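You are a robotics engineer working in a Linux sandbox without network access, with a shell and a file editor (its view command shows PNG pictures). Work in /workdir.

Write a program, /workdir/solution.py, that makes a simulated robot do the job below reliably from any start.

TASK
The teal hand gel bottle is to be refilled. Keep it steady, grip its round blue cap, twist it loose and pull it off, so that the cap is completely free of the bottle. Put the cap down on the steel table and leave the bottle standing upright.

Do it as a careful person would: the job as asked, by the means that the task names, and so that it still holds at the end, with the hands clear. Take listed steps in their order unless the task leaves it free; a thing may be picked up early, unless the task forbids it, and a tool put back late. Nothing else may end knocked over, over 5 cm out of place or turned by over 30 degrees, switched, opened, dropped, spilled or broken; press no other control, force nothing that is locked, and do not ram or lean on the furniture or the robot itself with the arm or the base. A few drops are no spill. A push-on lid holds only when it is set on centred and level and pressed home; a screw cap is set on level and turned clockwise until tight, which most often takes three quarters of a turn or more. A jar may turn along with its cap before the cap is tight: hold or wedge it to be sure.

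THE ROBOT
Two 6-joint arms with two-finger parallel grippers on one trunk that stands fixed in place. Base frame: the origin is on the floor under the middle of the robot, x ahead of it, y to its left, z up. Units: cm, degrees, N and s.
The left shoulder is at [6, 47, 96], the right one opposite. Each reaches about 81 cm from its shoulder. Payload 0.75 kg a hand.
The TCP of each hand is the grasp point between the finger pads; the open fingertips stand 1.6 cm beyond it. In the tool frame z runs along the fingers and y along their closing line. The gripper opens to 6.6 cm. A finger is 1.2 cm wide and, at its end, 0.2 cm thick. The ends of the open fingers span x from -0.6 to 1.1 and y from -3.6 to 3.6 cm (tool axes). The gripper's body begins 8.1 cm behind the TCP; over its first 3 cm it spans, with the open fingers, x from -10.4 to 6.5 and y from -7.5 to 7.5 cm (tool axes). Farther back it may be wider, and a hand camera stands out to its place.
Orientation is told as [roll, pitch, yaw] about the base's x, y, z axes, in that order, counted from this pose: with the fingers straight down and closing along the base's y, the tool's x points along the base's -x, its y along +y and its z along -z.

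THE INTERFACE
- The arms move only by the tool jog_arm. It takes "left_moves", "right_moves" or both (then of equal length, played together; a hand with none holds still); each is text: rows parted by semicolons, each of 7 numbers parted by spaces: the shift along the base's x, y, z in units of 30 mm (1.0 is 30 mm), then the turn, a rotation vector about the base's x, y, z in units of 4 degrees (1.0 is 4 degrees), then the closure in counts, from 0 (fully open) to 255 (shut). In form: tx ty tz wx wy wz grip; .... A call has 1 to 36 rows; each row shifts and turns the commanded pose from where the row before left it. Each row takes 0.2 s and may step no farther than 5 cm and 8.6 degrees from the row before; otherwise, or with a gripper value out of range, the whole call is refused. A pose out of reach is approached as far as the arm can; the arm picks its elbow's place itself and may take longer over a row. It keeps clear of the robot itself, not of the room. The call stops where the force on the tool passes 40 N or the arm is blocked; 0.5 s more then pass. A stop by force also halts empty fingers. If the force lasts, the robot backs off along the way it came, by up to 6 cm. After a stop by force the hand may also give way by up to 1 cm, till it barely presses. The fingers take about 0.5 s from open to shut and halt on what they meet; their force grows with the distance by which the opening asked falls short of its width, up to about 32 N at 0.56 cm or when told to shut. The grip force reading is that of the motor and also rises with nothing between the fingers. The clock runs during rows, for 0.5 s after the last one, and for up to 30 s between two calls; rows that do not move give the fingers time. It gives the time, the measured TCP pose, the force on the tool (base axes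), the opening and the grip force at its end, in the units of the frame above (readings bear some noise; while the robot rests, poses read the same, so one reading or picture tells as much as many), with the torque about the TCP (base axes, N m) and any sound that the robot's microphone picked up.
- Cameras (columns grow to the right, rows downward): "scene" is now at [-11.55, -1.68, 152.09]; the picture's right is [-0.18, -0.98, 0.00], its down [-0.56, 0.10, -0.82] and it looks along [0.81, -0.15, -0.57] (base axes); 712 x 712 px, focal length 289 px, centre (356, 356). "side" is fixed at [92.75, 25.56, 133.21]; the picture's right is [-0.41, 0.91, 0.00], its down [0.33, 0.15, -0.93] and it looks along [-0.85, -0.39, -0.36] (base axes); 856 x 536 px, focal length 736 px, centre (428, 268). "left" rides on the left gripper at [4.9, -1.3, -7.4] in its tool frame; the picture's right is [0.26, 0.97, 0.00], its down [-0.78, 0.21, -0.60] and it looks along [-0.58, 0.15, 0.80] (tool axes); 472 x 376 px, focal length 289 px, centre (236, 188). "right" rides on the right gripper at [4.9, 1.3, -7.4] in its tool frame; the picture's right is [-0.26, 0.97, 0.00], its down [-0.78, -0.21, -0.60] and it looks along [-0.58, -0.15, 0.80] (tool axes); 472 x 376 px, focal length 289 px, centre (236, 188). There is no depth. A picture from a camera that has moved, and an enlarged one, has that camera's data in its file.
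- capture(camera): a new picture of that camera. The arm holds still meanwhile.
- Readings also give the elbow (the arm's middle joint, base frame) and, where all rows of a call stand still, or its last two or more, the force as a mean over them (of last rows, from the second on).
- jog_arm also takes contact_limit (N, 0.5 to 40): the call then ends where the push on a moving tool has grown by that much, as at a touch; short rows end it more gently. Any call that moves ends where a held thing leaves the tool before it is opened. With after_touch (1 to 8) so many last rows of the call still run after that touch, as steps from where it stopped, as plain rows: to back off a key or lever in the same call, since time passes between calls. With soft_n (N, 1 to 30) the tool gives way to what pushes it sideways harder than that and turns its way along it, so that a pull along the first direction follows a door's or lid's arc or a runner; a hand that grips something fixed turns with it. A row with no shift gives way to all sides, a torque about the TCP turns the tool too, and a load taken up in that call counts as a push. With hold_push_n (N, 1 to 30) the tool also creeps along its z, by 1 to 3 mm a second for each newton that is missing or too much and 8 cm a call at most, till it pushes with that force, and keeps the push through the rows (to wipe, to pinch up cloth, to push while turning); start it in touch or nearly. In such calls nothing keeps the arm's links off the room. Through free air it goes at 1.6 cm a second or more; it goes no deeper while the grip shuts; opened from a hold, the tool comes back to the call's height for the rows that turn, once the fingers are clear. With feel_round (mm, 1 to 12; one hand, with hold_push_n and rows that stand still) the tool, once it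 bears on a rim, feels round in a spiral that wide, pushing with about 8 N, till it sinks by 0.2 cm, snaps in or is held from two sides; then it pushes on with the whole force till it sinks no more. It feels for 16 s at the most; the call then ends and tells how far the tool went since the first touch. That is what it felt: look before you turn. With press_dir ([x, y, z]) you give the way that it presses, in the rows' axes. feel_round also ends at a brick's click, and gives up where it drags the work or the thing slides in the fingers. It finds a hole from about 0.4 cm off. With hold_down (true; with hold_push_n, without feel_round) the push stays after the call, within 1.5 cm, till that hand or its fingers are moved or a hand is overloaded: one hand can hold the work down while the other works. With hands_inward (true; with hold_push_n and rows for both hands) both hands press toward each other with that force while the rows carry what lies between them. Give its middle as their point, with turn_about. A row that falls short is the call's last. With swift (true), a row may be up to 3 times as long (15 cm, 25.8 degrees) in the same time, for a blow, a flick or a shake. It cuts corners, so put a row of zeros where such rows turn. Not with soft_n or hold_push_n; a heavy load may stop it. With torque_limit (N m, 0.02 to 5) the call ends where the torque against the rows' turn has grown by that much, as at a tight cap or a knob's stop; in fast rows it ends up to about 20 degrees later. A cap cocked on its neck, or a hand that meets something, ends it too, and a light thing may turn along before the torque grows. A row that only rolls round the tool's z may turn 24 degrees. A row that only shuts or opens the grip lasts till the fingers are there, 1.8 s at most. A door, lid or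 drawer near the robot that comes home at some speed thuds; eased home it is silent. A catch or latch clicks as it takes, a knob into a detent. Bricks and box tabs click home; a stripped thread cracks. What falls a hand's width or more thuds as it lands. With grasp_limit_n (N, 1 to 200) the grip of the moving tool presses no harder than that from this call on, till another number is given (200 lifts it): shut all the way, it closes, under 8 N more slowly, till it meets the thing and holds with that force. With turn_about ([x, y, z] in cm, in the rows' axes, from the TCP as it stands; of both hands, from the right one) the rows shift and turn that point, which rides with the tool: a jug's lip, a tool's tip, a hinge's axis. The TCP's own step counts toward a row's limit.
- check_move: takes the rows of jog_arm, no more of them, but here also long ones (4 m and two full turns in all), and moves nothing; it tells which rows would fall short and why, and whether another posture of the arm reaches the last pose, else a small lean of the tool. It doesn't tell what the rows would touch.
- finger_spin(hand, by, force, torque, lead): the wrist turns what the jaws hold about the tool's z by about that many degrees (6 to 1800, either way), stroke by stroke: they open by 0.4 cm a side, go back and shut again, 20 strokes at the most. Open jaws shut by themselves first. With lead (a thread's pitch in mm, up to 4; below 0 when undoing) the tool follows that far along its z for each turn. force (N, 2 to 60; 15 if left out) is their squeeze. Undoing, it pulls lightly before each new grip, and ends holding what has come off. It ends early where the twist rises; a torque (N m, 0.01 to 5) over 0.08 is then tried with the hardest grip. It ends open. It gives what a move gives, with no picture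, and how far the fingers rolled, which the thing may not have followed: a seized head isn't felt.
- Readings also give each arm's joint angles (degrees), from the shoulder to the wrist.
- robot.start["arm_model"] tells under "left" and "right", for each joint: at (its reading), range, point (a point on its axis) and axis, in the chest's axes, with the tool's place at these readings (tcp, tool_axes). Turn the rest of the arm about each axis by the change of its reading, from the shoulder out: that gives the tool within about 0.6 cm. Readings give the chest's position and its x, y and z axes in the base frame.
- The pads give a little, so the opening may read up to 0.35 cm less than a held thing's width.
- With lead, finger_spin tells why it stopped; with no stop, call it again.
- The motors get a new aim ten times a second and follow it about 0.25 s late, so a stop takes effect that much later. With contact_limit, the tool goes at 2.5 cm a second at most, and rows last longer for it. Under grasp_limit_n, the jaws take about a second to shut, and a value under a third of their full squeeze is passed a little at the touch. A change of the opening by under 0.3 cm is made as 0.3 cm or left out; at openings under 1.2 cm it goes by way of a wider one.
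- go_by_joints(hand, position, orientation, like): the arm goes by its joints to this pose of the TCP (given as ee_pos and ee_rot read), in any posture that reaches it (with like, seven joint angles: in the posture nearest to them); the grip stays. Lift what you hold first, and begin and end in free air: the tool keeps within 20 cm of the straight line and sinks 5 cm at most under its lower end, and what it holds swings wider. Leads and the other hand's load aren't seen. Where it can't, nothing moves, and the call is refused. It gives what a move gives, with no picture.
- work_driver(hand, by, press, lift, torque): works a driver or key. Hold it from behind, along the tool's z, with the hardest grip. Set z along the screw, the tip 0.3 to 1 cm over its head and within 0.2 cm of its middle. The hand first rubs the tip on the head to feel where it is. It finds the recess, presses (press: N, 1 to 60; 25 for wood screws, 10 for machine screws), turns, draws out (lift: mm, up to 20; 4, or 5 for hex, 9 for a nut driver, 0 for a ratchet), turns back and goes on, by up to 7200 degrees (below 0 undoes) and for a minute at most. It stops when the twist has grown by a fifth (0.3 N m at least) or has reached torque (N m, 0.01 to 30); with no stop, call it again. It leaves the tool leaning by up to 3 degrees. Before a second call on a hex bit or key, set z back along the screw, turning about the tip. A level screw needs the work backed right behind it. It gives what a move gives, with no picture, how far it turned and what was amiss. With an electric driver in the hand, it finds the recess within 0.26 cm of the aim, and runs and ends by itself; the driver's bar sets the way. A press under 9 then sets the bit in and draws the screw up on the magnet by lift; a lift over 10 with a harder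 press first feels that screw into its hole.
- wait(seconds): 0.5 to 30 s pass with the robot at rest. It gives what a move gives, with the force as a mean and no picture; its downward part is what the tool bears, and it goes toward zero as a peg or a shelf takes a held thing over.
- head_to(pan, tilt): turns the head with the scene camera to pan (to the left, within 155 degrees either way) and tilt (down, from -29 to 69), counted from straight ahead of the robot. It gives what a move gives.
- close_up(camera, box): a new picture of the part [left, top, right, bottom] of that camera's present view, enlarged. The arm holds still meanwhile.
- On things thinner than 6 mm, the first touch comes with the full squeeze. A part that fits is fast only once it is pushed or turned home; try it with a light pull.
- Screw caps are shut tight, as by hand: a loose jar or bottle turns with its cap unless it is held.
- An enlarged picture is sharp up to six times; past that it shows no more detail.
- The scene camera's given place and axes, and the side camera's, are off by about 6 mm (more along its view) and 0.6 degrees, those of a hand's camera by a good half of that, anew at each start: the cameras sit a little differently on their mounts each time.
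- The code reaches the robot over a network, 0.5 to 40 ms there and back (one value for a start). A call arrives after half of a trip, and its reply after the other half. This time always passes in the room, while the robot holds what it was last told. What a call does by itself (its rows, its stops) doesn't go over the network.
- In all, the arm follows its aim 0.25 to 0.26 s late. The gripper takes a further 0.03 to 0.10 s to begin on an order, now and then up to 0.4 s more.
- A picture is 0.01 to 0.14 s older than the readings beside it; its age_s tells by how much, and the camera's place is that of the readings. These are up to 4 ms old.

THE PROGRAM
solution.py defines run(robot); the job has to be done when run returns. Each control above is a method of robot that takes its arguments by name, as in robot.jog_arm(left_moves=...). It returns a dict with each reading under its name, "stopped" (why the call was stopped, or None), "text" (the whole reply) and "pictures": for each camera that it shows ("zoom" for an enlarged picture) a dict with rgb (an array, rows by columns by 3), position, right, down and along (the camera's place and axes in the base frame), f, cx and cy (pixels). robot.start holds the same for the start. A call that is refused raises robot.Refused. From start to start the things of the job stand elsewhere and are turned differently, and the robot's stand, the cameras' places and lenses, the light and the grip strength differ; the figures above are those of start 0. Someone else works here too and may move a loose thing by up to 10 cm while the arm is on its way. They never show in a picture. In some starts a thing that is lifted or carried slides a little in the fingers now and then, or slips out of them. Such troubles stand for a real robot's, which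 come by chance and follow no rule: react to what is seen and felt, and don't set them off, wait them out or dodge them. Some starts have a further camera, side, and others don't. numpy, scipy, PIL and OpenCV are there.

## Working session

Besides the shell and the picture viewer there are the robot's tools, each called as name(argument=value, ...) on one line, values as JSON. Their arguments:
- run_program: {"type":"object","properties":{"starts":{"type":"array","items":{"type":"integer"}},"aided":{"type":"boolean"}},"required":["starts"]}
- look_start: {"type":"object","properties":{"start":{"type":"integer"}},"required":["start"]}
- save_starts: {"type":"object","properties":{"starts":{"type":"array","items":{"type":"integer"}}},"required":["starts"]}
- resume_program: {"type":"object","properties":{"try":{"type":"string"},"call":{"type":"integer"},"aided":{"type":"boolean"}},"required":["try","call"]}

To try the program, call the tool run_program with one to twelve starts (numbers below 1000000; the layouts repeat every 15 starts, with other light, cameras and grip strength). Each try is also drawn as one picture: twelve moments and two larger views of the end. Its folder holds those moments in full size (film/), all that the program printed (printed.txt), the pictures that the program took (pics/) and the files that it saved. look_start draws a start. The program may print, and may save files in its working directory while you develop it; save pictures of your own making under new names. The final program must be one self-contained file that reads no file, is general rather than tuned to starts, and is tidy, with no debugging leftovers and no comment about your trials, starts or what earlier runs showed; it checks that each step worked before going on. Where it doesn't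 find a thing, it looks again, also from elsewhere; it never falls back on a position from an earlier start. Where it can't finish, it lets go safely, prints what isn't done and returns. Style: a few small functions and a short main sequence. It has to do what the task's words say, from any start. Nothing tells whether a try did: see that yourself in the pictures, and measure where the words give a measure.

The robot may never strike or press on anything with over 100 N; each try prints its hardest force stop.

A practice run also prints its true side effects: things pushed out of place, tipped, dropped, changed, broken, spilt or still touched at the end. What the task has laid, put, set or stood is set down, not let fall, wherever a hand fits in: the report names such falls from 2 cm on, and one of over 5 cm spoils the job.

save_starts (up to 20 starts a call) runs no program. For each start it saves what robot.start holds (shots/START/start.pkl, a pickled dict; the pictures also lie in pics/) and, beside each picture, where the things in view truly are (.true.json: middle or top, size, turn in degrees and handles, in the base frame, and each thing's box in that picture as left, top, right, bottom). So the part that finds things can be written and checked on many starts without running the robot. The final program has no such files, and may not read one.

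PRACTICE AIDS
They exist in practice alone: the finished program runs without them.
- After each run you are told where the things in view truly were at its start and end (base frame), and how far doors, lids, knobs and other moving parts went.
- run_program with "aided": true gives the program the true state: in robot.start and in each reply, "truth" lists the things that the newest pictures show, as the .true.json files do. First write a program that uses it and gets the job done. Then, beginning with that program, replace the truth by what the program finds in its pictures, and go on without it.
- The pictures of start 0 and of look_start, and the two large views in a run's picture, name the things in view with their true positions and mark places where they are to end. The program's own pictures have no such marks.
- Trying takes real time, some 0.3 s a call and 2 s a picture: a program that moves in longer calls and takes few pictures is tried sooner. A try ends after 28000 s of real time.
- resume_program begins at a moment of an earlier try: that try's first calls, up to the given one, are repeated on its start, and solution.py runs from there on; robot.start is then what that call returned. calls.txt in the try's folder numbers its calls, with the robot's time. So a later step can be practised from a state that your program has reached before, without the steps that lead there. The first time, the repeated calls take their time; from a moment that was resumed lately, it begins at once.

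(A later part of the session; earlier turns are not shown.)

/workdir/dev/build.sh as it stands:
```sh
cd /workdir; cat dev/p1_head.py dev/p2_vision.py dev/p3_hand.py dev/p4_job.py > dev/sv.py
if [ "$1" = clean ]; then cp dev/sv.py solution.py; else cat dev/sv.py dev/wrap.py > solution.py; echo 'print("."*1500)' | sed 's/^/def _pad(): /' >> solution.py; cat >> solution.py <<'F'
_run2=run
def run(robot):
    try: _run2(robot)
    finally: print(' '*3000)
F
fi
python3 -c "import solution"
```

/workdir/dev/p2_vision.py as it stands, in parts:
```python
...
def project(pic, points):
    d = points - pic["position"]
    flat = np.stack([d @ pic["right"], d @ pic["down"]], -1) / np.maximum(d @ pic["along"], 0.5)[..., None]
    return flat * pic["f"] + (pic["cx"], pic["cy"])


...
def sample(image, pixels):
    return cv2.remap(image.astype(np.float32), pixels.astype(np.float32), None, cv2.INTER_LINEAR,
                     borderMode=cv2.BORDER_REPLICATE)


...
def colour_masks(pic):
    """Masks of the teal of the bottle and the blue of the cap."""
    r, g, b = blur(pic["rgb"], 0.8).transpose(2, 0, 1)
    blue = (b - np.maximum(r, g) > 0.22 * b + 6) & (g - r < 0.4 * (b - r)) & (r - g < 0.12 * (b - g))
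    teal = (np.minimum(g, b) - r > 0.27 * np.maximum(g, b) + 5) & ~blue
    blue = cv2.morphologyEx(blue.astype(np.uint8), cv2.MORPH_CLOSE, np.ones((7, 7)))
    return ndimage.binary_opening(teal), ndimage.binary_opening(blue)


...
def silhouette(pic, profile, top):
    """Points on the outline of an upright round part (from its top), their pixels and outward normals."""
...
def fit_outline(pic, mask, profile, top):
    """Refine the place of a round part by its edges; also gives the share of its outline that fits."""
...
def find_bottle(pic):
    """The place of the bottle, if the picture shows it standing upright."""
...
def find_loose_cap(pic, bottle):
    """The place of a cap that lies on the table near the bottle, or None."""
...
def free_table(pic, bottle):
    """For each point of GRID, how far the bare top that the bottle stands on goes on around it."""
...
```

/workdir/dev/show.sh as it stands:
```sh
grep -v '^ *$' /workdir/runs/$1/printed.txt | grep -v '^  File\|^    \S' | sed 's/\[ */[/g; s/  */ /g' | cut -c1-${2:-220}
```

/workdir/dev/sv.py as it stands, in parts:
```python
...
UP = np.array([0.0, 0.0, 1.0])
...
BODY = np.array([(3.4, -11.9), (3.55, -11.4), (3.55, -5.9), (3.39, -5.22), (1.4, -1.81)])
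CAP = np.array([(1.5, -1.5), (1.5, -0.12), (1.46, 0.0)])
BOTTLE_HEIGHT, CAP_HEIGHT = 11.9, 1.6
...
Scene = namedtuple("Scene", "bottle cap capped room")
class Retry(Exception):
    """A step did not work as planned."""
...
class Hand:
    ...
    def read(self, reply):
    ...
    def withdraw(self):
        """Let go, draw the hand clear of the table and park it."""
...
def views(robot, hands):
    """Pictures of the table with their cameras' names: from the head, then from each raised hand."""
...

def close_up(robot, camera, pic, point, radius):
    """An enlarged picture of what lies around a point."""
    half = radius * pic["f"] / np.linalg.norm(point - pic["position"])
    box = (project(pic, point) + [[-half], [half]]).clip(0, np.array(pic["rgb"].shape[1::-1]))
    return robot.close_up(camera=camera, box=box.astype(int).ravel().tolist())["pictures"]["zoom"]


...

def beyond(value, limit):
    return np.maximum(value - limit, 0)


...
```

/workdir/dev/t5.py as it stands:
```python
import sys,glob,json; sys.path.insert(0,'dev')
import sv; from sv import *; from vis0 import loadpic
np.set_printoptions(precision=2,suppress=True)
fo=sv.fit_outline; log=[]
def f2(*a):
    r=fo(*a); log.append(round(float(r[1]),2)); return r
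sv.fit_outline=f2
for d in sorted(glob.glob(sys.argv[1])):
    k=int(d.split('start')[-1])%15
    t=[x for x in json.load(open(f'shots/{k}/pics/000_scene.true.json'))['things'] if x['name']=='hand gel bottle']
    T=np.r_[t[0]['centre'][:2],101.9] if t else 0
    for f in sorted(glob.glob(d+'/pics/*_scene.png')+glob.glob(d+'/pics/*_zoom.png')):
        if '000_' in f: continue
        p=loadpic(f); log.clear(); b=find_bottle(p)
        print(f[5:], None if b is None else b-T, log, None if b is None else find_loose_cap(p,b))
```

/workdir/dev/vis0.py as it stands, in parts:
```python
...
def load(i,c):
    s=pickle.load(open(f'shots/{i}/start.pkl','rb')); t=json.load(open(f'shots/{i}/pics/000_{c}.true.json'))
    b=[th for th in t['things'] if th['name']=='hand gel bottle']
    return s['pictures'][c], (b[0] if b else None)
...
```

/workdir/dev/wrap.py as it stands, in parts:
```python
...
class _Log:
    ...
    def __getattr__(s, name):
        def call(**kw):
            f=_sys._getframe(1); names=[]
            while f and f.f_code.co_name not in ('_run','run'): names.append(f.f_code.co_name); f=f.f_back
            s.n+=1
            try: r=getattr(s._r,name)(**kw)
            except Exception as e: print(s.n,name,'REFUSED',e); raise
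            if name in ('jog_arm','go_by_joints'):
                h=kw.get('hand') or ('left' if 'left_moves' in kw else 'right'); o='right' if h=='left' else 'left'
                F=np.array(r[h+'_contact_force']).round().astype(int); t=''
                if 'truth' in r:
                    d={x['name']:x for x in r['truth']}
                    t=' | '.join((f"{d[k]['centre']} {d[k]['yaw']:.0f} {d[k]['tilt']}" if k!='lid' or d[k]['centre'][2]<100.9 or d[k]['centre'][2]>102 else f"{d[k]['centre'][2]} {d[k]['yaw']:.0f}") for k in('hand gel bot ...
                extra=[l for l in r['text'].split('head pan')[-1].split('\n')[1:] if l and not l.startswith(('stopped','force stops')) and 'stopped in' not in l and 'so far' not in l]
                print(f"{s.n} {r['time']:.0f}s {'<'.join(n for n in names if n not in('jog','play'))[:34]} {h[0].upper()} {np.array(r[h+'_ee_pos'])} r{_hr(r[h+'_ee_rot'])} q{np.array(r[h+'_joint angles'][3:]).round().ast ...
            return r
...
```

View /tmp/a.png

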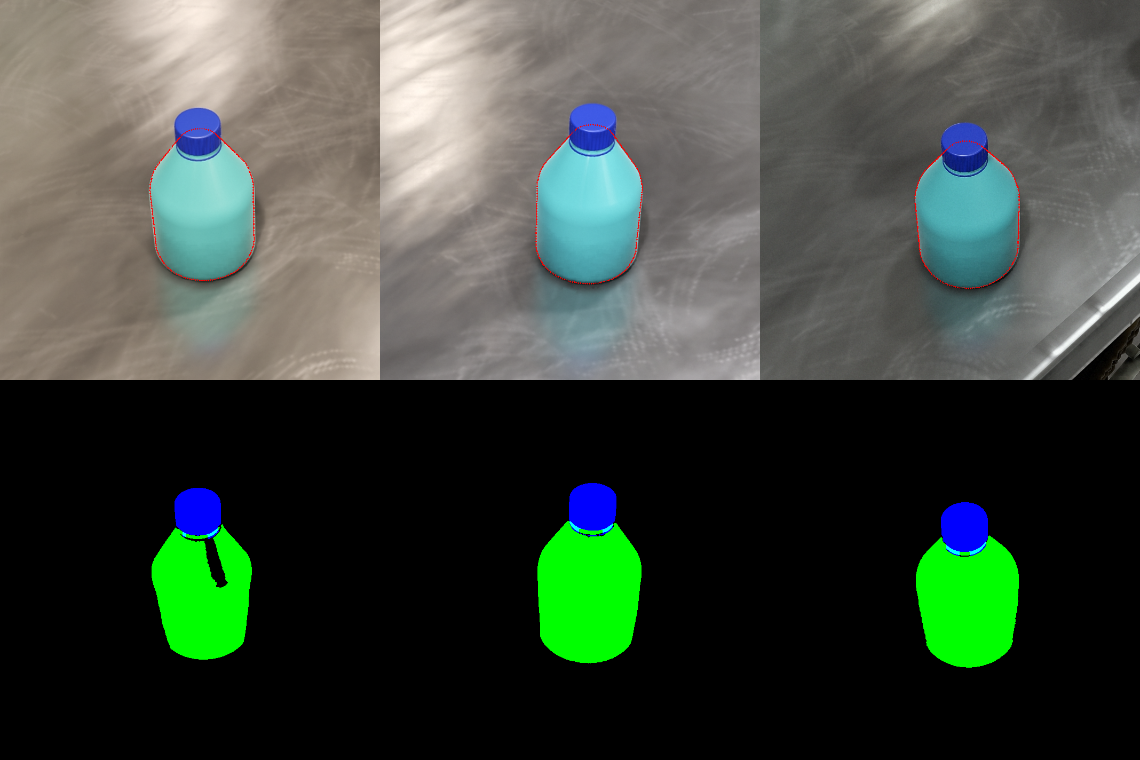

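```bash
cd /workdir && sed -i 's/0.27 \* np.maximum(g, b) + 5/0.21 * np.maximum(g, b) + 5/' dev/p2_vision.py && python3 - <<'E'
s=open('/workdir/dev/p4_job.py').read()
a=s.index("def close_up"); b=s.index("def beyond")
s=s[:a]+'''def inspect(robot, camera, pic, bottle):
    """From an enlarged picture: the bottle's exact place, and whether the cap is on it."""
    middle = bottle - BOTTLE_HEIGHT / 2 * UP
    half = 13 * pic["f"] / np.linalg.norm(middle - pic["position"])
    box = (project(pic, middle) + [[-half], [half]]).clip(0, np.array(pic["rgb"].shape[1::-1]))
    zoom = robot.close_up(camera=camera, box=box.astype(int).ravel().tolist())["pictures"]["zoom"]
    teal, blue = colour_masks(zoom)
    bottle = fit_outline(zoom, teal, BODY, bottle)[0]
    return bottle, sample(blue, project(zoom, bottle + 0.7 * silhouette(zoom, CAP, bottle)[0][None])).mean() > 0.5


def survey(robot, hands):
    """Clear the view, then find the standing bottle, its cap and the free room on the table."""
    for hand in hands:
        hand.withdraw()
    trouble = "the bottle is not seen standing upright"
    for camera, pic in views(robot, hands):
        bottle = find_bottle(pic)
        if bottle is not None:
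            bottle, capped = inspect(robot, camera, pic, bottle)
            cap = bottle if capped else find_loose_cap(pic, bottle)
            if cap is not None:
                return Scene(bottle, cap, capped, free_table(pic, bottle))
            trouble = "the cap is seen neither on the bottle nor on the table"
    raise Retry(trouble)


'''+s[b:]
open('/workdir/dev/p4_job.py','w').write(s)
E
bash dev/build.sh; python3 dev/t5.py 'runs/007_start*' | grep -v 003_ | cut -c1-70; cat > dev/t6.py <<'E'
import sys,glob,json; sys.path.insert(0,'dev')
import sv; from sv import *; from vis0 import load
np.set_printoptions(precision=1,suppress=True)
fo=sv.fit_outline; log=[]
def f2(*a):
    r=fo(*a); log.append(round(float(r[1]),2)); return r
sv.fit_outline=f2
for k in range(35):
    p,t=load(k,'scene'); log.clear(); b=find_bottle(p)
    print(k,None if b is None or t is None else b-np.r_[t['centre'][:2],101.9],log,end=' ; ')
E
python3 dev/t6.py
```

```text
007_start0/pics/006_scene.png [ 0.17 -1.08  0.49] [0.88] [64.05 -6.49 
007_start0/pics/007_zoom.png [-0.65 -1.15  0.88] [0.61] [62.62 -6.51 9
007_start10/pics/006_scene.png [ 1.34 -0.02 -0.34] [0.88] [ 62.88 -21.
007_start10/pics/007_zoom.png [-0.21  0.27  0.68] [0.72] [ 60.58 -21.3
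007_start12/pics/006_scene.png [ 1.17  0.5  -0.48] [0.93] [ 70.93 -14.
007_start12/pics/007_zoom.png [-0.04  0.55  0.19] [0.66] [ 69.01 -14.5
007_start13/pics/006_scene.png [ 0.47 -0.7  -0.16] [0.85] [ 61.7  -21.
007_start13/pics/007_zoom.png [-0.43 -0.51  0.4 ] [0.64] [ 60.27 -21.0
007_start2/pics/006_scene.png [ 0.71 -0.48 -0.07] [0.94] [53.24  6.04 
007_start2/pics/007_zoom.png [ 0.52 -0.61 -0.2 ] [0.61] [52.72  5.93 9
007_start25/pics/006_scene.png [ 1.18  0.27 -0.81] [0.89] [ 62.06 -21.
007_start25/pics/007_zoom.png [ 0.53  0.33 -0.46] [0.63] [ 61.   -21.2
007_start27/pics/006_scene.png [ 0.49 -0.64  0.45] [0.88] [ 70.05 -16.
007_start27/pics/007_zoom.png [-0.58 -0.57  1.02] [0.71] [ 68.46 -15.8
007_start28/pics/006_scene.png [ 2.6  -0.44 -0.24] [0.92] [ 64.49 -21.
007_start28/pics/007_zoom.png [ 0.94 -0.12  0.94] [0.75] [ 62.05 -20.5
007_start4/pics/006_scene.png [-0.58 -1.03  0.26] [0.84] [41.12  2.86 
007_start4/pics/007_zoom.png [-0.73 -1.12  0.17] [0.79] [40.53  2.72 9
007_start5/pics/006_scene.png [ 1.2   0.27 -0.71] [0.94] [66.97  3.02 
007_start5/pics/007_zoom.png [-0.48  0.14  0.4 ] [0.66] [64.58  2.89 9
007_start7/pics/006_scene.png [ 0.77 -0.78 -0.31] [0.92] [58.96 13.03 
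007_start7/pics/007_zoom.png [-0.23 -1.06  0.35] [0.75] [57.72 12.58 9
007_start9/pics/006_scene.png [ 0.16 -1.18 -0.11] [0.92] [59.83  3.94 
007_start9/pics/007_zoom.png [-0.87 -1.31  0.66] [0.69] [58.17  3.81 9
0 [ 2.5 -1.  -2.5] [0.53, 0.72] ; 1 [ 1.1  0.8 -0.8] [0.57, 0.89] ; 2 [ 0.3 -0.5  0.4] [0.91] ; 3 [ 2.  -0.6 -1.4] [0.9] ; 4 [ 0.  -1.1 -0. ] [0.84] ; 5 [ 1.8  0.2 -1.1] [0.87] ; 6 [ 0.9  1.5 -1.5] [0.7] ; 7 [ 1.1 -0.7 -0.7] [0.49, 0.81] ; 8 [ 2.3 -0.4 -1.6] [0.88] ; 9 [ 0.5 -1.2 -0.5] [0.81] ; 10 [ 1.6 -0.  -0.5] [0.77] ; 11 [ 2.5 -0.5 -2.2] [0.84] ; 12 [ 0.8  0.6 -0.1] [0.91] ; 13 [ 0.2 -0.5  0.4] [0.87] ; 14 [1.3 0.6 0.2] [0.47, 0.93] ; 15 [ 1.7 -0.7  0.6] [0.87] ; 16 [0.3 0.5 0.6] [0.56, 0.93] ; 17 [-1.   0.8 -0.5] [0.83] ; 18 [-0.6 -0.6  1.2] [0.91] ; 19 [1.4 1.  0.6] [0.85] ; 20 [ 0.6  0.  -0.2] [0.91] ; 21 [ 3.4  0.4 -3.7] [0.45, 0.77] ; 22 [ 1.7 -0.6 -0.8] [0.95] ; 23 [ 0.6  0.1 -1.3] [0.96] ; 24 [ 1.1 -0.2 -0.7] [0.91] ; 25 [ 1.1  0.3 -0.7] [0.89] ; 26 [ 2.5 -0.  -1.1] [0.8] ; 27 [ 0.1 -0.5  0.5] [0.9] ; 28 [ 2.1 -0.4  0.2] [0.48, 0.93] ; 29 [-0.3 -0.4 -0.7] [0.91] ; 30 [ 1.  -1.  -0.1] [0.83] ; 31 [0.8 0.7 0.1] [0.76] ; 32 [1.1 0.7 0.3] [0.83] ; 33 [ 0.2  1.4 -0.1] [0.87] ; 34 [0.3 1.  0.1] [0.86] ; 
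```

run_program(starts=[0,12,4,14], aided=true)

```text
start 0: the program ran to its end; ended at 119 s after 76 calls; force stops 0; side effects: none; picture: runs/014_start0/film.png
truly, at the start (base frame, cm): hand gel bottle middle [50.4, -4.3, 95.8], turned -51.0 degrees; lid middle [50.4, -4.3, 101.1], turned -51.0 degrees; water bottle cap middle [43.8, 45.5, 90.7], turned -45.0 degrees
truly, at the end (base frame, cm): hand gel bottle middle [51.0, -3.9, 95.8], turned -45.0 degrees; water bottle cap middle [43.8, 45.5, 90.7], turned -45.0 degrees

start 12: the program ran to its end; ended at 147 s after 109 calls; force stops 0; side effects: none; picture: runs/014_start12/film.png
truly, at the start (base frame, cm): hand gel bottle middle [55.2, -12.6, 95.8], turned -55.0 degrees; lid middle [55.2, -12.6, 101.1], turned -55.0 degrees
truly, at the end (base frame, cm): hand gel bottle middle [55.6, -12.7, 95.8], turned -56.0 degrees; water bottle cap middle [47.4, 42.0, 90.7], turned -45.0 degrees

start 4: the program ran to its end; ended at 103 s after 62 calls; force stops 0; side effects: none; picture: runs/014_start4/film.png
truly, at the start (base frame, cm): hand gel bottle middle [32.3, 3.3, 95.8], turned 58.0 degrees; lid middle [32.3, 3.3, 101.1], turned 58.0 degrees; purple mug middle [54.8, -17.8, 94.6], turned -107.0 degrees; water bottle cap middle [43.8, 45.5, 90.7], turned -45.0 degrees
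truly, at the end (base frame, cm): hand gel bottle middle [31.8, 2.8, 95.8], turned 53.0 degrees; water bottle cap middle [43.8, 45.5, 90.7], turned -45.0 degrees; lid middle [34.6, 13.8, 90.8], turned -47.0 degrees

start 14: the program crashed; ended at 87 s after 65 calls; force stops 2, the hardest at 40 N; side effects: teal bottle is still touched; picture: runs/014_start14/film.png
truly, at the start (base frame, cm): hand gel bottle middle [52.4, 1.2, 95.8], turned 160.0 degrees; lid middle [52.4, 1.2, 101.1], turned 160.0 degrees; water bottle cap middle [47.4, 42.0, 90.7], turned -45.0 degrees; purple mug middle [64.2, -27.2, 94.6], turned -107.0 degrees
truly, at the end (base frame, cm): hand gel bottle middle [51.5, 2.0, 95.8], turned 159.0 degrees; lid middle [51.5, 2.1, 101.4], turned -10.0 degrees; purple mug middle [64.2, -27.2, 94.6], turned -107.0 degrees; water bottle cap middle [47.4, 42.0, 90.7], turned -45.0 degrees; oven mitt middle [53.2, 0.6, 56.8], turned -33.0 degrees
                                                                                                                                                                                                                                                                                                                                                                                                                                                                                                                                                                                                                                                                                                                                                                                                                                                                                                                                                                                                                                                                                                                                                                                                                                                                                                                                                                                                                                          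                                                                                
Traceback (most recent call last):
  File "solution.py", line 518, in run
    try: _run2(robot)
         ~~~~~^^^^^^^
  File "solution.py", line 514, in run
    def run(robot): _run(_Log(robot))
                    ~~~~^^^^^^^^^^^^^
  File "solution.py", line 472, in run
    twist_off(turner, holder, scene.bottle)
    ~~~~~~~~~^^^^^^^^^^^^^^^^^^^^^^^^^^^^^^
  File "solution.py", line 449, in twist_off
    cap = grip_cap(turner, cap, first, tilt)
  File "solution.py", line 436, in grip_cap
    hand.move_to(*aim(cap, heading, tilt, up=-0.35), within=0.3, step=0.7)
    ~~~~~~~~~~~~^^^^^^^^^^^^^^^^^^^^^^^^^^^^^^^^^^^^^^^^^^^^^^^^^^^^^^^^^^
  File "solution.py", line 290, in move_to
    raise Retry(f"the {self.side} hand did not get where it should")
<run_path>.Retry: the left hand did not get where it should
```

```bash
cd /workdir; ls runs | tail -6; bash dev/show.sh 014_start0 170 | grep -v 'hold_bottle' | tail -n +8
```

```text
012_start12
013_start0
014_start0
014_start12
014_start14
014_start4
18 28s swing_to<reach_for<twist_off R [43.81 -13.7 111.27] r[53 49 0] q[94 20 41 -27] F[-10 -9 -4] w6.60 o98.24 w6.34 F22 [50.3, -4.3, 95.8] -51 0 | 101.1 -51
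19 30s move_to<reach_for<twist_off R [45.8 -10.74 106.71] r[53 50 0] q[94 22 32 -29] F[3 0 7] w6.60 o98.24 w6.34 F22 [50.3, -4.3, 95.8] -51 0 | 101.1 -51
 fit cap [50.31 -4.99 102.74] 0.9
 SWEEP right d 61.0 tilt 51 [-31. 40.] holder -70.0
21 32s move_to<grip_cap<twist_off R [50.25 -5.03 103.61] r[13 50 0] q[71 -42 49 58] F[-12 -18 -5] w6.60 o98.24 w6.34 F22 [50.3, -4.3, 95.8] -51 0 | 101.1 -51
22 32s move_to<grip_cap<twist_off R [50.48 -4.82 104.44] r[13 51 0] q[69 -41 50 57] F[-14 -18 -7] w6.60 o98.24 w6.34 F22 [50.3, -4.3, 95.8] -51 0 | 101.1 -51
 fit cap [50.2 -4.47 101.72] 0.96
24 34s move_to<grip_cap<twist_off R [50.48 -4.49 102.3 ] r[12 51 0] q[71 -43 48 61] F[2 3 6] w6.60 o98.24 w6.34 F21 [50.3, -4.3, 95.8] -51 0 | 101.1 -51
25 35s move_to<grip_cap<twist_off R [50.38 -4.44 101.76] r[12 51 0] q[72 -44 47 62] F[2 4 7] w6.60 o98.24 w6.34 F22 [50.3, -4.3, 95.8] -51 0 | 101.1 -51
26 36s grip<grip_cap<twist_off R [50.39 -4.43 101.67] r[12 51 0] q[72 -44 47 62] F[-2 -2 6] w2.73 o98.23 w6.34 F21 [50.3, -4.3, 95.8] -51 0 | 101.1 -51
27 39s twist_off R [50.53 -4.31 102.59] r[83 52 -2] q[66 47 54 -70] F[-10 -4 2] w2.67 o98.26 w6.34 F21 [50.2, -4.4, 95.8] -51 1 | 101.2 16
28 42s press<twist_off R [50.52 -4.2 102.68] r[84 49 1] q[61 44 59 -65] F[-24 -13 -14] w2.66 o98.26 w6.34 F22 [50.2, -4.4, 95.8] -51 1 | 101.3 17
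29 42s grip<twist_off R [50.54 -4.12 102.9 ] r[84 50 1] q[61 44 59 -65] F[-12 -8 -7] w6.55 o98.23 w6.34 F23 [50.2, -4.3, 95.8] -51 0 | 101.2 17
30 46s move_to<grip_cap<twist_off R [50.2 -4.65 104.53] r[13 51 -2] q[68 -43 51 58] F[-12 -19 -5] w6.55 o98.23 w6.34 F23 [50.2, -4.3, 95.8] -51 0 | 101.2 17
31 46s move_to<grip_cap<twist_off R [50.39 -4.37 103.97] r[12 52 -2] q[68 -44 50 60] F[1 2 7] w6.55 o98.23 w6.34 F22 [50.2, -4.3, 95.8] -51 0 | 101.2 17
 fit cap [48.74 -4.35 102.13] 0.54
33 48s move_to<grip_cap<twist_off R [49.03 -4.21 100.88] r[12 51 -2] q[74 -47 48 65] F[8 12 4] w6.55 o98.23 w6.34 F22 [50.2, -4.3, 95.8] -51 0 | 101.2 17
34 49s move_to<grip_cap<twist_off R [48.86 -4.33 100.72] r[12 50 -3] q[74 -47 49 64] F[1 0 -7] w6.55 o98.23 w6.34 F22 [50.2, -4.3, 95.8] -51 0 | 101.2 17
35 50s move_to<grip_cap<twist_off R [48.85 -4.3 101.69] r[12 50 -3] q[72 -45 51 62] F[1 -2 -9] w6.55 o98.23 w6.34 F23 [50.2, -4.3, 95.8] -51 0 | 101.2 17
36 50s move_to<grip_cap<twist_off R [48.89 -4.2 102.15] r[12 50 -3] q[71 -45 51 61] F[-1 -1 -8] w6.55 o98.23 w6.34 F22 [50.2, -4.3, 95.8] -51 0 | 101.2 17
37 52s grip<grip_cap<twist_off R [49.03 -4.65 102.21] r[12 49 -3] q[71 -44 52 61] F[0 -2 -2] w2.86 o98.23 w6.33 F22 [50.2, -4.3, 95.8] -51 0 | 101.2 18
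38 55s twist_off R [50.16 -5.74 103.3 ] r[82 50 -2] q[68 44 55 -67] F[-13 -12 -11] w2.85 o98.27 w6.33 F21 [50.1, -4.4, 95.8] -51 1 | 101.3 90
39 58s press<twist_off R [50.14 -5.75 103.32] r[82 49 -1] q[68 44 56 -67] F[-13 -16 -14] w2.85 o98.27 w6.33 F22 [50.1, -4.4, 95.8] -51 1 | 101.3 90
40 59s grip<twist_off R [49.01 -4.43 103.95] r[83 51 0] q[67 45 56 -66] F[-9 -7 -7] w6.60 o98.24 w6.31 F22 [50.1, -4.4, 95.8] -51 0 | 101.3 90
41 62s move_to<grip_cap<twist_off R [48.68 -4.41 104.76] r[13 51 -2] q[71 -44 51 60] F[-11 -19 -5] w6.60 o98.24 w6.31 F22 [50.1, -4.4, 95.8] -51 0 | 101.3 90
42 62s move_to<grip_cap<twist_off R [48.91 -4.26 104.39] r[12 51 -1] q[70 -44 51 61] F[2 2 6] w6.60 o98.24 w6.31 F22 [50.1, -4.4, 95.8] -51 0 | 101.3 90
 fit cap [49.98 -4.57 101.77] 0.93
44 64s move_to<grip_cap<twist_off R [49.95 -4.34 101.73] r[13 52 -1] q[73 -46 47 63] F[1 4 7] w6.60 o98.23 w6.31 F21 [50.1, -4.4, 95.8] -51 0 | 101.3 90
45 65s grip<grip_cap<twist_off R [50.12 -4.51 101.62] r[13 51 -2] q[73 -46 47 63] F[-1 1 5] w2.77 o98.24 w6.31 F22 [50.1, -4.4, 95.8] -51 0 | 101.3 94
46 68s twist_off R [50.43 -4.53 102.56] r[83 53 -3] q[68 49 53 -73] F[-10 -5 2] w2.77 o98.26 w6.31 F22 [50.1, -4.4, 95.8] -51 0 | 101.4 167
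47 71s press<twist_off R [50.38 -4.46 102.62] r[84 50 -1] q[64 45 57 -68] F[-22 -14 -14] w2.77 o98.27 w6.31 F23 [50.1, -4.4, 95.8] -51 0 | 101.4 167
48 72s grip<twist_off R [50.43 -4.37 102.92] r[84 50 0] q[63 45 57 -67] F[-10 -6 -6] w6.58 o98.25 w6.31 F23 [50.1, -4.4, 95.8] -51 0 | 101.4 167
49 75s move_to<grip_cap<twist_off R [49.89 -4.55 104.57] r[13 51 -2] q[68 -43 51 58] F[-12 -18 -6] w6.58 o98.25 w6.31 F23 [50.1, -4.4, 95.8] -51 0 | 101.4 167
50 76s move_to<grip_cap<twist_off R [50.07 -4.35 104.04] r[12 52 -1] q[69 -44 50 60] F[2 3 7] w6.58 o98.25 w6.31 F23 [50.1, -4.4, 95.8] -51 0 | 101.4 167
 fit cap [49.97 -4.63 101.92] 0.92
52 77s move_to<grip_cap<twist_off R [50.08 -4.48 101.92] r[12 52 -2] q[72 -46 47 63] F[2 4 7] w6.58 o98.25 w6.31 F22 [50.1, -4.4, 95.8] -51 0 | 101.4 167
53 79s grip<grip_cap<twist_off R [50.14 -4.55 101.81] r[12 52 -2] q[73 -47 47 64] F[3 7 9] w2.77 o98.25 w6.31 F23 [50.1, -4.4, 95.8] -51 0 | 101.4 168
54 82s twist_off R [50.35 -4.62 102.76] r[83 53 -2] q[69 49 52 -72] F[-11 -4 3] w2.77 o98.26 w6.31 F21 [50.1, -4.4, 95.8] -51 0 | 101.5 -120
55 84s press<twist_off R [50.38 -4.49 104.92] r[84 51 -1] q[62 45 58 -66] F[-20 -11 -6] w2.77 o98.25 w6.30 F24 [50.1, -4.4, 95.8] -51 0 | [50.1, -4.4, 103.6] -119 3
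56 86s grip<withdraw L [48.57 -4.25 98.02] r[-70 87 1] q[85 -46 -40 37] F[2 -1 24] w6.61 o105.00 w2.77 F-6 [50.1, -4.4, 95.8] -51 0 | [50.1, -4.4, 103.7] -119 3
57 87s move_to<withdraw L [48.41 -4.17 98.08] r[-70 84 1] q[85 -50 -37 40] F[5 -6 8] w6.61 o105.02 w2.77 F-5 [50.0, -4.3, 95.8] -51 0 | [50.2, -4.4, 103.7] -119 3
58 89s move_to<withdraw L [48.33 -4.12 98.14] r[-70 81 0] q[85 -56 -34 46] F[-3 4 -1] w6.61 o105.04 w2.77 F-4 [49.9, -4.1, 95.8] -51 1 | [50.2, -4.4, 103.7] -119 3
59 90s move_to<withdraw L [48.77 -4.11 99.42] r[-69 85 -1] q[84 -51 -36 42] F[-3 2 -3] w6.60 o105.05 w2.77 F-3 [50.0, -4.1, 95.8] -50 0 | [50.2, -4.4, 103.7] -119 3
60 92s move_to<withdraw L [48.69 -4.28 100.12] r[-69 84 -1] q[84 -52 -35 45] F[1 1 -10] w6.60 o105.05 w2.77 F-3 [50.0, -4.1, 95.8] -50 0 | [50.2, -4.4, 103.7] -119 3
61 93s withdraw L [45.45 4.43 103.67] r[-69 85 -1] q[105 -53 -43 42] F[14 -13 -6] w6.60 o105.05 w2.77 F-2 [50.0, -4.1, 95.8] -50 0 | [50.2, -4.4, 103.7] -119 3
62 95s withdraw L [45.44 4.38 111.3 ] r[-70 85 -1] q[98 -69 -36 62] F[0 0 -10] w6.60 o105.05 w2.77 F-3 [50.0, -4.1, 95.8] -50 0 | [50.2, -4.4, 103.7] -119 3
63 98s swing_to<withdraw L [27.82 46.99 115.21] r[0 2 0] q[95 0 110 0] F[3 -1 -6] w6.60 o105.03 w2.77 F-2 [50.0, -4.1, 95.8] -50 0 | [50.2, -4.4, 103.7] -119 3
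SPOT [38.5 0. 92.49]
64 100s move_to R [39.12 0.55 105.66] r[56 43 0] q[79 0 41 -1] F[10 13 0] w2.77 o115.32 w6.60 F-5 [51.0, -3.9, 95.8] -45 0 | [39.0, 0.4, 104.7] -148 6
65 102s move_to<set_down R [38.28 -0.3 97.6 ] r[55 45 -1] q[94 -1 23 0] F[2 1 7] w2.77 o115.36 w6.60 F-4 [51.0, -3.9, 95.8] -45 0 | [38.1, -0.3, 96.6] -148 4
66 103s move_to<set_down R [38.59 0.12 95.37] r[55 45 -1] q[95 -1 20 1] F[3 3 7] w2.77 o115.34 w6.60 F-3 [51.0, -3.9, 95.8] -45 0 | [38.3, 0.1, 94.4] -148 4
67 108s press<set_down R [38.43 -0.07 92.18] r[55 46 -1] q[98 -2 13 2] F[-1 1 10] w2.77 o115.43 w6.60 F-2 [51.0, -3.9, 95.8] -45 0 | [38.1, 0.0, 91.2] -147 4
68 109s grip<set_down R [38.72 -0.27 92.25] r[55 46 0] q[98 -2 13 2] F[2 -1 2] w6.55 o115.45 w6.60 F-1 [51.0, -3.9, 95.8] -45 0 | [38.0, -0.2, 90.8] -148 0
69 111s move_to<withdraw<survey R [38.24 -0.56 92.27] r[55 43 -1] q[97 -3 18 3] F[0 -1 -9] w6.58 o115.47 w6.60 F-1 [51.0, -3.9, 95.8] -45 0 | [38.0, -0.2, 90.8] -148 0
70 112s move_to<withdraw<survey R [38.52 0.03 94.95] r[55 43 -1] q[93 -2 23 2] F[-1 -1 -10] w6.58 o115.48 w6.60 F-0 [51.0, -3.9, 95.8] -45 0 | [38.0, -0.2, 90.8] -148 0
71 114s withdraw<survey R [35.42 -4.54 104.05] r[55 44 -1] q[98 -2 32 2] F[10 14 0] w6.58 o115.50 w6.60 F-0 [51.0, -3.9, 95.8] -45 0 | [38.0, -0.2, 90.8] -148 0
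72 115s withdraw<survey R [35.37 -4.58 111.2 ] r[55 43 -1] q[86 -1 47 1] F[0 0 -11] w6.58 o115.51 w6.60 F-0 [51.0, -3.9, 95.8] -45 0 | [38.0, -0.2, 90.8] -148 0
73 117s swing_to<withdraw<survey R [27.94 -46.96 115.71] r[0 1 0] q[94 0 110 0] F[11 2 9] w6.58 o115.52 w6.60 F1 [51.0, -3.9, 95.8] -45 0
 fit body [51.13 -5.01 102.37] 0.97
 fit body [50.32 -5.06 102.75] 0.61
(array([50.32, -5.06, 102.75]), array([37.41, -1.28, 92.45]), np.False_)
```

```bash
cd /workdir && sed -i "s/{'<'.join(n for n in names if n not in('jog','play'))\[:34\]}/{'<'.join([n for n in names if n not in('jog','play')][:2])}/" dev/wrap.py; bash dev/show.sh 014_start14 190 | tail -n +14 | sed 's/<twist_off//' | awk '{print}' | cut -c1-160
```

```text
15 20s press<hold_bottle R [49.84 3.23 96.93] r[71 83 0] q[83 -56 -38 44] F[0 2 11] w6.60 o115.65 w6.60 F2 [52.4, 1.2, 95.8] 160 0 | 101.1 160
16 25s press<hold_bottle R [49.75 3.26 97.03] r[71 85 0] q[84 -52 -41 41] F[1 0 22] w6.34 o115.68 w6.60 F1 [52.4, 1.2, 95.8] 159 0 | 101.1 159
17 27s swing_to<reach_for L [46.45 9.97 111.69] r[-54 55 0] q[88 24 35 -30] F[-12 10 -5] w6.60 o97.03 w6.33 F21 [52.4, 1.2, 95.8] 159 0 | 101.1 159
18 28s move_to<reach_for L [48.27 7.33 106.66] r[-54 55 0] q[88 28 28 -34] F[-12 10 -3] w6.60 o97.03 w6.33 F21 [52.4, 1.2, 95.8] 159 0 | 101.1 159
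 fit cap [52.33 2.03 102.04] 0.73
 SWEEP left d 65.0 tilt 56 [-32. 32.] holder 71.0
20 30s move_to<grip_cap L [52.34 1.73 103.55] r[-76 57 -1] q[62 50 48 -64] F[-20 12 -4] w6.60 o97.03 w6.33 F20 [52.4, 1.2, 95.8] 159 0 | 101.1 159
 fit cap [52.92 1.63 102.17] 0.89
22 31s move_to<grip_cap L [52.77 1.46 102.19] r[-76 57 -1] q[62 51 47 -66] F[-19 13 -1] w6.60 o97.03 w6.33 F19 [52.4, 1.2, 95.8] 159 0 | 101.1 159
23 32s grip<grip_cap L [52.95 1.47 102.26] r[-77 57 -1] q[62 51 47 -66] F[-22 15 0] w2.74 o97.03 w6.33 F20 [52.4, 1.2, 95.8] 159 0 | 101.1 159
24 35s twist_off L [53.05 1.66 101.58] r[-12 57 0] q[63 -50 46 66] F[-14 21 0] w2.76 o97.06 w6.32 F21 [52.5, 1.1, 95.8] 159 0 | 101.2 -137
25 38s press L [53.13 1.51 101.62] r[-11 54 1] q[58 -46 50 61] F[-8 13 0] w2.76 o97.19 w6.24 F-0 [52.6, 1.0, 95.8] 159 1 | 101.2 -136 STOP stopped in row 10 (le
26 39s grip L [53.08 1.58 101.58] r[-11 54 1] q[58 -46 51 61] F[-10 13 -5] w6.60 o98.05 w5.23 F3 [52.5, 1.0, 95.8] 158 0 | 101.2 -135
27 42s move_to<grip_cap L [52.85 1.53 104.42] r[-76 57 -2] q[58 48 50 -61] F[-22 14 -6] w6.60 o98.18 w5.10 F4 [52.5, 1.1, 95.8] 158 0 | 101.2 -135
 fit cap [52.88 1.6 102.4 ] 0.93
29 44s move_to<grip_cap L [52.97 1.36 102.99] r[-77 57 -1] q[60 51 48 -65] F[1 -1 5] w6.60 o98.23 w5.02 F4 [52.5, 1.1, 95.8] 158 0 | 101.2 -135
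30 44s move_to<grip_cap L [52.95 1.41 102.38] r[-77 57 -1] q[61 51 48 -66] F[6 -4 5] w6.60 o98.24 w5.01 F5 [52.5, 1.1, 95.8] 158 0 | 101.2 -135
31 45s grip<grip_cap L [53. 1.45 102.2 ] r[-76 58 -1] q[62 52 48 -66] F[2 -3 4] w2.77 o98.29 w4.95 F3 [52.5, 1.1, 95.8] 158 0 | 101.2 -135
32 48s twist_off L [52.91 1.76 101.55] r[-12 57 -1] q[64 -51 44 68] F[-12 20 0] w2.76 o98.47 w4.78 F6 [52.5, 1.1, 95.8] 158 0 | 101.3 -71
33 51s press L [53.03 1.55 101.8 ] r[-12 55 1] q[60 -47 48 62] F[-14 21 -15] w2.76 o98.81 w4.73 F6 [52.6, 1.1, 96.1] 158 2 | 101.6 -70
34 52s grip L [53.26 1.36 102.65] r[-12 56 1] q[59 -47 48 62] F[-6 8 -6] w6.57 o98.81 w4.39 F5 [52.6, 1.2, 95.8] 157 0 | 101.3 -71
35 55s move_to<grip_cap L [52.71 1.52 105.95] r[-76 58 -2] q[57 49 52 -60] F[-22 14 -6] w6.57 o98.85 w4.36 F6 [52.6, 1.2, 95.8] 157 0 | 101.3 -71
36 56s move_to<grip_cap L [52.95 1.41 104.79] r[-77 58 -2] q[58 51 50 -63] F[4 -3 6] w6.57 o98.86 w4.36 F5 [52.6, 1.2, 95.8] 157 0 | 101.3 -71
37 56s move_to<grip_cap L [52.97 1.5 103.89] r[-77 58 -2] q[60 52 49 -65] F[6 -3 7] w6.57 o98.87 w4.34 F6 [52.6, 1.2, 95.8] 157 0 | 101.3 -71
 fit cap [52.87 1.9 102.42] 0.79
39 58s move_to<grip_cap L [53.14 1.73 102.88] r[-76 59 -3] q[62 55 48 -67] F[15 -9 11] w6.57 o98.88 w4.33 F4 [52.6, 1.2, 95.8] 157 0 | 101.3 -71
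40 58s move_to<grip_cap L [53.18 1.84 102.86] r[-75 58 -1] q[62 51 46 -65] F[21 -13 13] w6.53 o98.90 w4.32 F6 [52.6, 1.2, 95.8] 157 0 | 101.3 -71
41 59s move_to<grip_cap L [53.11 1.9 102.86] r[-75 58 0] q[63 51 45 -66] F[22 -14 16] w6.51 o98.89 w4.29 F7 [52.5, 1.2, 95.8] 157 0 | 101.3 -71
42 60s move_to<grip_cap L [53.07 1.94 102.86] r[-74 58 0] q[64 52 45 -66] F[23 -14 18] w6.50 o98.89 w4.29 F6 [52.5, 1.2, 95.8] 157 0 | 101.3 -71
43 60s move_to<grip_cap L [53.05 1.97 102.85] r[-74 58 0] q[65 52 44 -67] F[21 -10 18] w6.47 o98.90 w4.28 F6 [52.5, 1.2, 95.8] 157 0 | 101.3 -71
44 61s move_to<grip_cap L [53.03 1.99 102.87] r[-74 59 0] q[66 53 43 -67] F[22 -10 21] w6.47 o98.90 w4.28 F6 [52.5, 1.2, 95.8] 157 0 | 101.3 -71
45 62s move_to<grip_cap L [53.04 1.99 102.87] r[-74 59 0] q[66 53 43 -68] F[19 -8 22] w6.47 o98.90 w4.28 F5 [52.5, 1.2, 95.8] 157 0 | 101.3 -71
46 63s move_to<grip_cap L [53.05 2. 102.87] r[-74 59 1] q[66 54 42 -68] F[20 -4 25] w6.50 o98.89 w4.26 F5 [52.5, 1.2, 95.8] 157 0 | 101.3 -71
47 63s move_to<grip_cap L [53.07 1.99 102.88] r[-73 60 1] q[67 54 42 -69] F[17 1 27] w6.51 o98.89 w4.26 F5 [52.5, 1.2, 95.8] 157 0 | 101.3 -71
48 64s move_to<grip_cap L [52.99 1.86 102.94] r[-75 57 1] q[64 50 45 -66] F[-10 13 16] w6.42 o98.91 w4.26 F5 [52.5, 1.2, 95.8] 157 0 | 101.3 -71
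49 66s grip<grip_cap L [52.77 1.68 102.03] r[-77 56 2] q[63 50 46 -67] F[-6 10 14] w2.78 o99.08 w4.13 F7 [52.4, 1.2, 95.8] 157 1 | 101.3 -72
50 68s twist_off L [52.58 2.02 101.49] r[-15 55 -1] q[67 -48 42 64] F[-9 33 13] w2.77 o99.20 w4.13 F2 [52.3, 1.2, 95.9] 159 2 | 101.5 -12
51 71s press L [52.73 1.79 101.43] r[-13 52 1] q[60 -42 49 58] F[-11 29 -8] w2.79 o99.16 w4.08 F7 [52.4, 1.2, 95.8] 158 1 | 101.4 -11
52 73s grip L [53.19 2.32 101.65] r[-12 52 1] q[60 -42 49 58] F[-3 10 -2] w6.58 o99.20 w3.98 F7 [52.5, 1.1, 95.8] 158 0 | 101.4 -11
53 76s move_to<grip_cap L [50.95 -0.34 104.64] r[-79 57 -1] q[58 49 50 -62] F[-20 12 -5] w6.59 o99.50 w3.67 F8 [52.0, 1.7, 95.8] 158 0 | 101.4 -10
54 77s move_to<grip_cap L [53.02 1.95 103.75] r[-79 57 -1] q[58 50 52 -65] F[-22 13 -5] w6.59 o99.50 w3.65 F7 [52.0, 1.7, 95.8] 158 0 | 101.4 -10
 fit cap [52.45 2.19 102.57] 0.63
56 78s move_to<grip_cap L [53.1 2.06 103.3 ] r[-78 58 -2] q[60 53 50 -67] F[22 -14 11] w6.57 o99.51 w3.67 F7 [52.0, 1.7, 95.8] 158 0 | 101.4 -10
57 79s move_to<grip_cap L [52.94 2.26 103.29] r[-77 59 -2] q[63 55 48 -68] F[28 -17 15] w6.50 o99.57 w3.68 F9 [51.9, 1.7, 95.8] 159 0 | 101.4 -10
58 80s move_to<grip_cap L [52.82 2.35 103.31] r[-76 60 -2] q[65 56 46 -70] F[30 -17 16] w6.46 o99.60 w3.72 F9 [51.9, 1.7, 95.8] 159 1 | 101.4 -10
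59 81s move_to<grip_cap L [52.79 2.4 103.32] r[-76 60 -1] q[66 57 46 -71] F[29 -12 19] w6.46 o99.60 w3.72 F10 [51.9, 1.7, 95.8] 159 1 | 101.4 -10
60 82s move_to<grip_cap L [52.62 2.37 103.41] r[-76 57 1] q[65 51 46 -66] F[4 3 14] w6.42 o99.62 w3.72 F9 [51.8, 1.8, 95.9] 159 1 | 101.4 -10
61 83s move_to<grip_cap L [52.74 2.3 103.42] r[-75 58 1] q[65 51 45 -67] F[25 -7 27] w6.44 o99.57 w3.69 F9 [51.9, 1.7, 95.8] 159 1 | 101.4 -10
62 84s move_to<grip_cap L [52.85 2.32 103.43] r[-75 58 1] q[65 52 44 -67] F[-6 4 -3] w6.57 o99.58 w3.71 F-1 [51.9, 1.7, 95.8] 159 0 | 101.4 -10 STOP stopped in 
63 85s move_to<grip_cap L [52.97 2.26 103.36] r[-74 59 0] q[66 53 43 -68] F[20 -10 9] w6.57 o99.57 w3.64 F-2 [51.9, 1.7, 95.8] 159 0 | 101.4 -10
64 86s move_to<grip_cap L [52.92 2.4 103.31] r[-73 60 0] q[68 55 42 -69] F[24 -11 11] w6.53 o99.60 w3.67 F-2 [51.9, 1.7, 95.8] 159 0 | 101.4 -10
65 87s move_to<grip_cap L [52.51 2.46 103.43] r[-76 57 1] q[66 50 45 -67] F[-8 9 4] w6.47 o99.65 w3.63 F0 [51.5, 2.0, 95.8] 159 1 | 101.4 -10
Traceback (most recent call last):
<run_path>.Retry: the left hand did not get where it should
```

```bash
cd /workdir && for s in 12 4; do bash dev/show.sh 014_start$s 200 | sed 's/<twist_off//' | grep 'fit\|SWEEP\|press\|SPOT\|array\|STOP' | cut -c1-165; echo; done
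```

```text
 fit body [56.51 -12.12 101.35] 0.89
 fit body [55.21 -12.06 102.05] 0.67
 fit cap [52.66 -11.99 101.44] 0.61
 fit cap [54.38 -13.93 102.02] 0.63
 fit cap [54.67 -13.44 102.08] 0.6
17 22s press<hold_bottle L [54.25 -12.75 97.65] r[-50 86 0] q[51 4 -13 -4] F[2 -5 5] w6.60 o115.61 w6.60 F2 [55.2, -12.6, 95.8] -55 0 | 101.1 -55
18 28s press<hold_bottle L [53.95 -12.62 98.66] r[-50 92 0] q[53 3 -21 -3] F[1 -3 19] w5.07 o115.63 w6.60 F2 [55.0, -12.3, 95.8] -62 1 | 101.2 -62
 fit cap [55.2 -12.89 101.59] 0.89
 SWEEP right d 60.0 tilt 51 [-3. 47.] holder -50.0
 fit cap [55.37 -13.21 101.49] 0.68
29 41s press R [55.35 -12.67 102.51] r[83 50 1] q[60 47 66 -73] F[-25 -6 -14] w2.79 o98.63 w5.07 F19 [54.9, -12.3, 95.8] -62 0 | 101.2 -13
 fit cap [55.36 -13.22 101.45] 0.88
40 56s press R [55.33 -12.63 102.54] r[82 50 0] q[63 48 64 -74] F[-22 -5 -13] w2.79 o98.64 w5.07 F19 [54.9, -12.3, 95.8] -62 0 | 101.3 37
 fit cap [55.35 -13.19 101.52] 0.88
51 70s press R [55.33 -12.72 102.81] r[83 50 0] q[62 48 65 -74] F[-26 -8 -13] w2.79 o98.63 w5.07 F19 [54.9, -12.3, 95.8] -62 0 | 101.3 87
 fit cap [55.33 -13.22 101.57] 0.88
62 84s press R [55.23 -12.85 102.78] r[82 50 1] q[63 48 65 -73] F[-27 -8 -14] w2.79 o98.65 w5.04 F20 [54.8, -12.4, 95.8] -62 0 | 101.4 138
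 fit cap [55.23 -13.25 101.62] 0.88
75 99s press R [55.17 -12.81 102.79] r[83 51 0] q[64 49 64 -75] F[-23 -4 -13] w2.79 o98.66 w5.04 F22 [54.8, -12.4, 95.8] -62 0 | 101.4 -172
 fit cap [55.23 -13.31 101.73] 0.82
86 113s press R [55.4 -13.14 105.47] r[82 51 -1] q[60 47 66 -72] F[-19 -7 -6] w2.82 o98.65 w5.01 F21 [54.8, -12.4, 95.8] -62 0 | [55.0, -12.7, 104.1] -123 2
SPOT [45. -4. 91.75]
99 136s press<set_down R [44.96 -4.05 91.45] r[48 46 -1] q[96 -3 13 3] F[-3 -4 9] w2.82 o115.65 w6.60 F3 [55.6, -12.7, 95.8] -56 0 | [44.1, -3.0, 90.9] -155 3
 fit body [56.8 -12.21 101.47] 0.93
 fit body [55.67 -12.18 102.01] 0.75
(array([55.67, -12.18, 102.01]), array([44.26, -2.48, 91.71]), np.False_)

 fit body [31.91 2.31 101.93] 0.82
 fit body [31.6 2.18 102.04] 0.77
 fit cap [27.76 3.56 102.08] 0.86
 fit cap [28.69 4.11 102.29] 0.72
 fit cap [29.15 4.06 102.1 ] 0.64
14 20s press<hold_bottle R [29.07 4.17 97.75] r[92 83 -1] q[110 -55 -50 36] F[2 3 12] w6.59 o115.64 w6.59 F1 [32.3, 3.3, 95.8] 57 0 | 101.1 57
15 25s press<hold_bottle R [29.08 4.18 97.91] r[92 85 -1] q[110 -52 -53 34] F[2 3 22] w6.26 o115.66 w6.59 F1 [32.3, 3.3, 95.8] 57 0 | 101.1 57
 fit cap [32.2 3.24 101.79] 0.8
 SWEEP left d 51.0 tilt 39 [-50. 50.] holder 92.0
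 fit cap [32.32 3.26 101.56] 0.86
26 41s press L [32.3 3.01 102.09] r[-9 38 1] q[82 -37 66 74] F[-2 15 -14] w2.84 o97.95 w6.23 F23 [32.2, 3.3, 95.8] 57 1 | 101.3 158
 fit cap [32.27 3.29 101.62] 0.84
34 56s press L [32.29 3.03 102.14] r[-8 39 0] q[82 -38 65 75] F[-2 16 -16] w2.81 o98.00 w6.19 F24 [32.2, 3.3, 95.8] 57 0 | 101.4 -101
 fit cap [32.29 3.32 101.77] 0.86
42 71s press L [32.38 2.82 104.74] r[-9 40 -1] q[79 -38 68 72] F[-5 16 -7] w2.81 o98.00 w6.19 F25 [32.3, 3.3, 95.8] 57 0 | [32.2, 3.1, 104.0] -1 2
SPOT [34.5 13. 91.74]
53 93s press<set_down L [34.61 13.21 92.35] r[-50 45 -1] q[128 16 5 -16] F[2 -2 6] w2.81 o115.68 w6.59 F-2 [31.8, 2.8, 95.8] 53 0 | [34.7, 13.5, 91.8] -41 5
 fit body [31.32 1.74 102.11] 0.92
 fit body [31.13 1.64 102.05] 0.81
(array([31.13, 1.64, 102.05]), array([34.09, 12.7 , 91.75]), np.False_)
```

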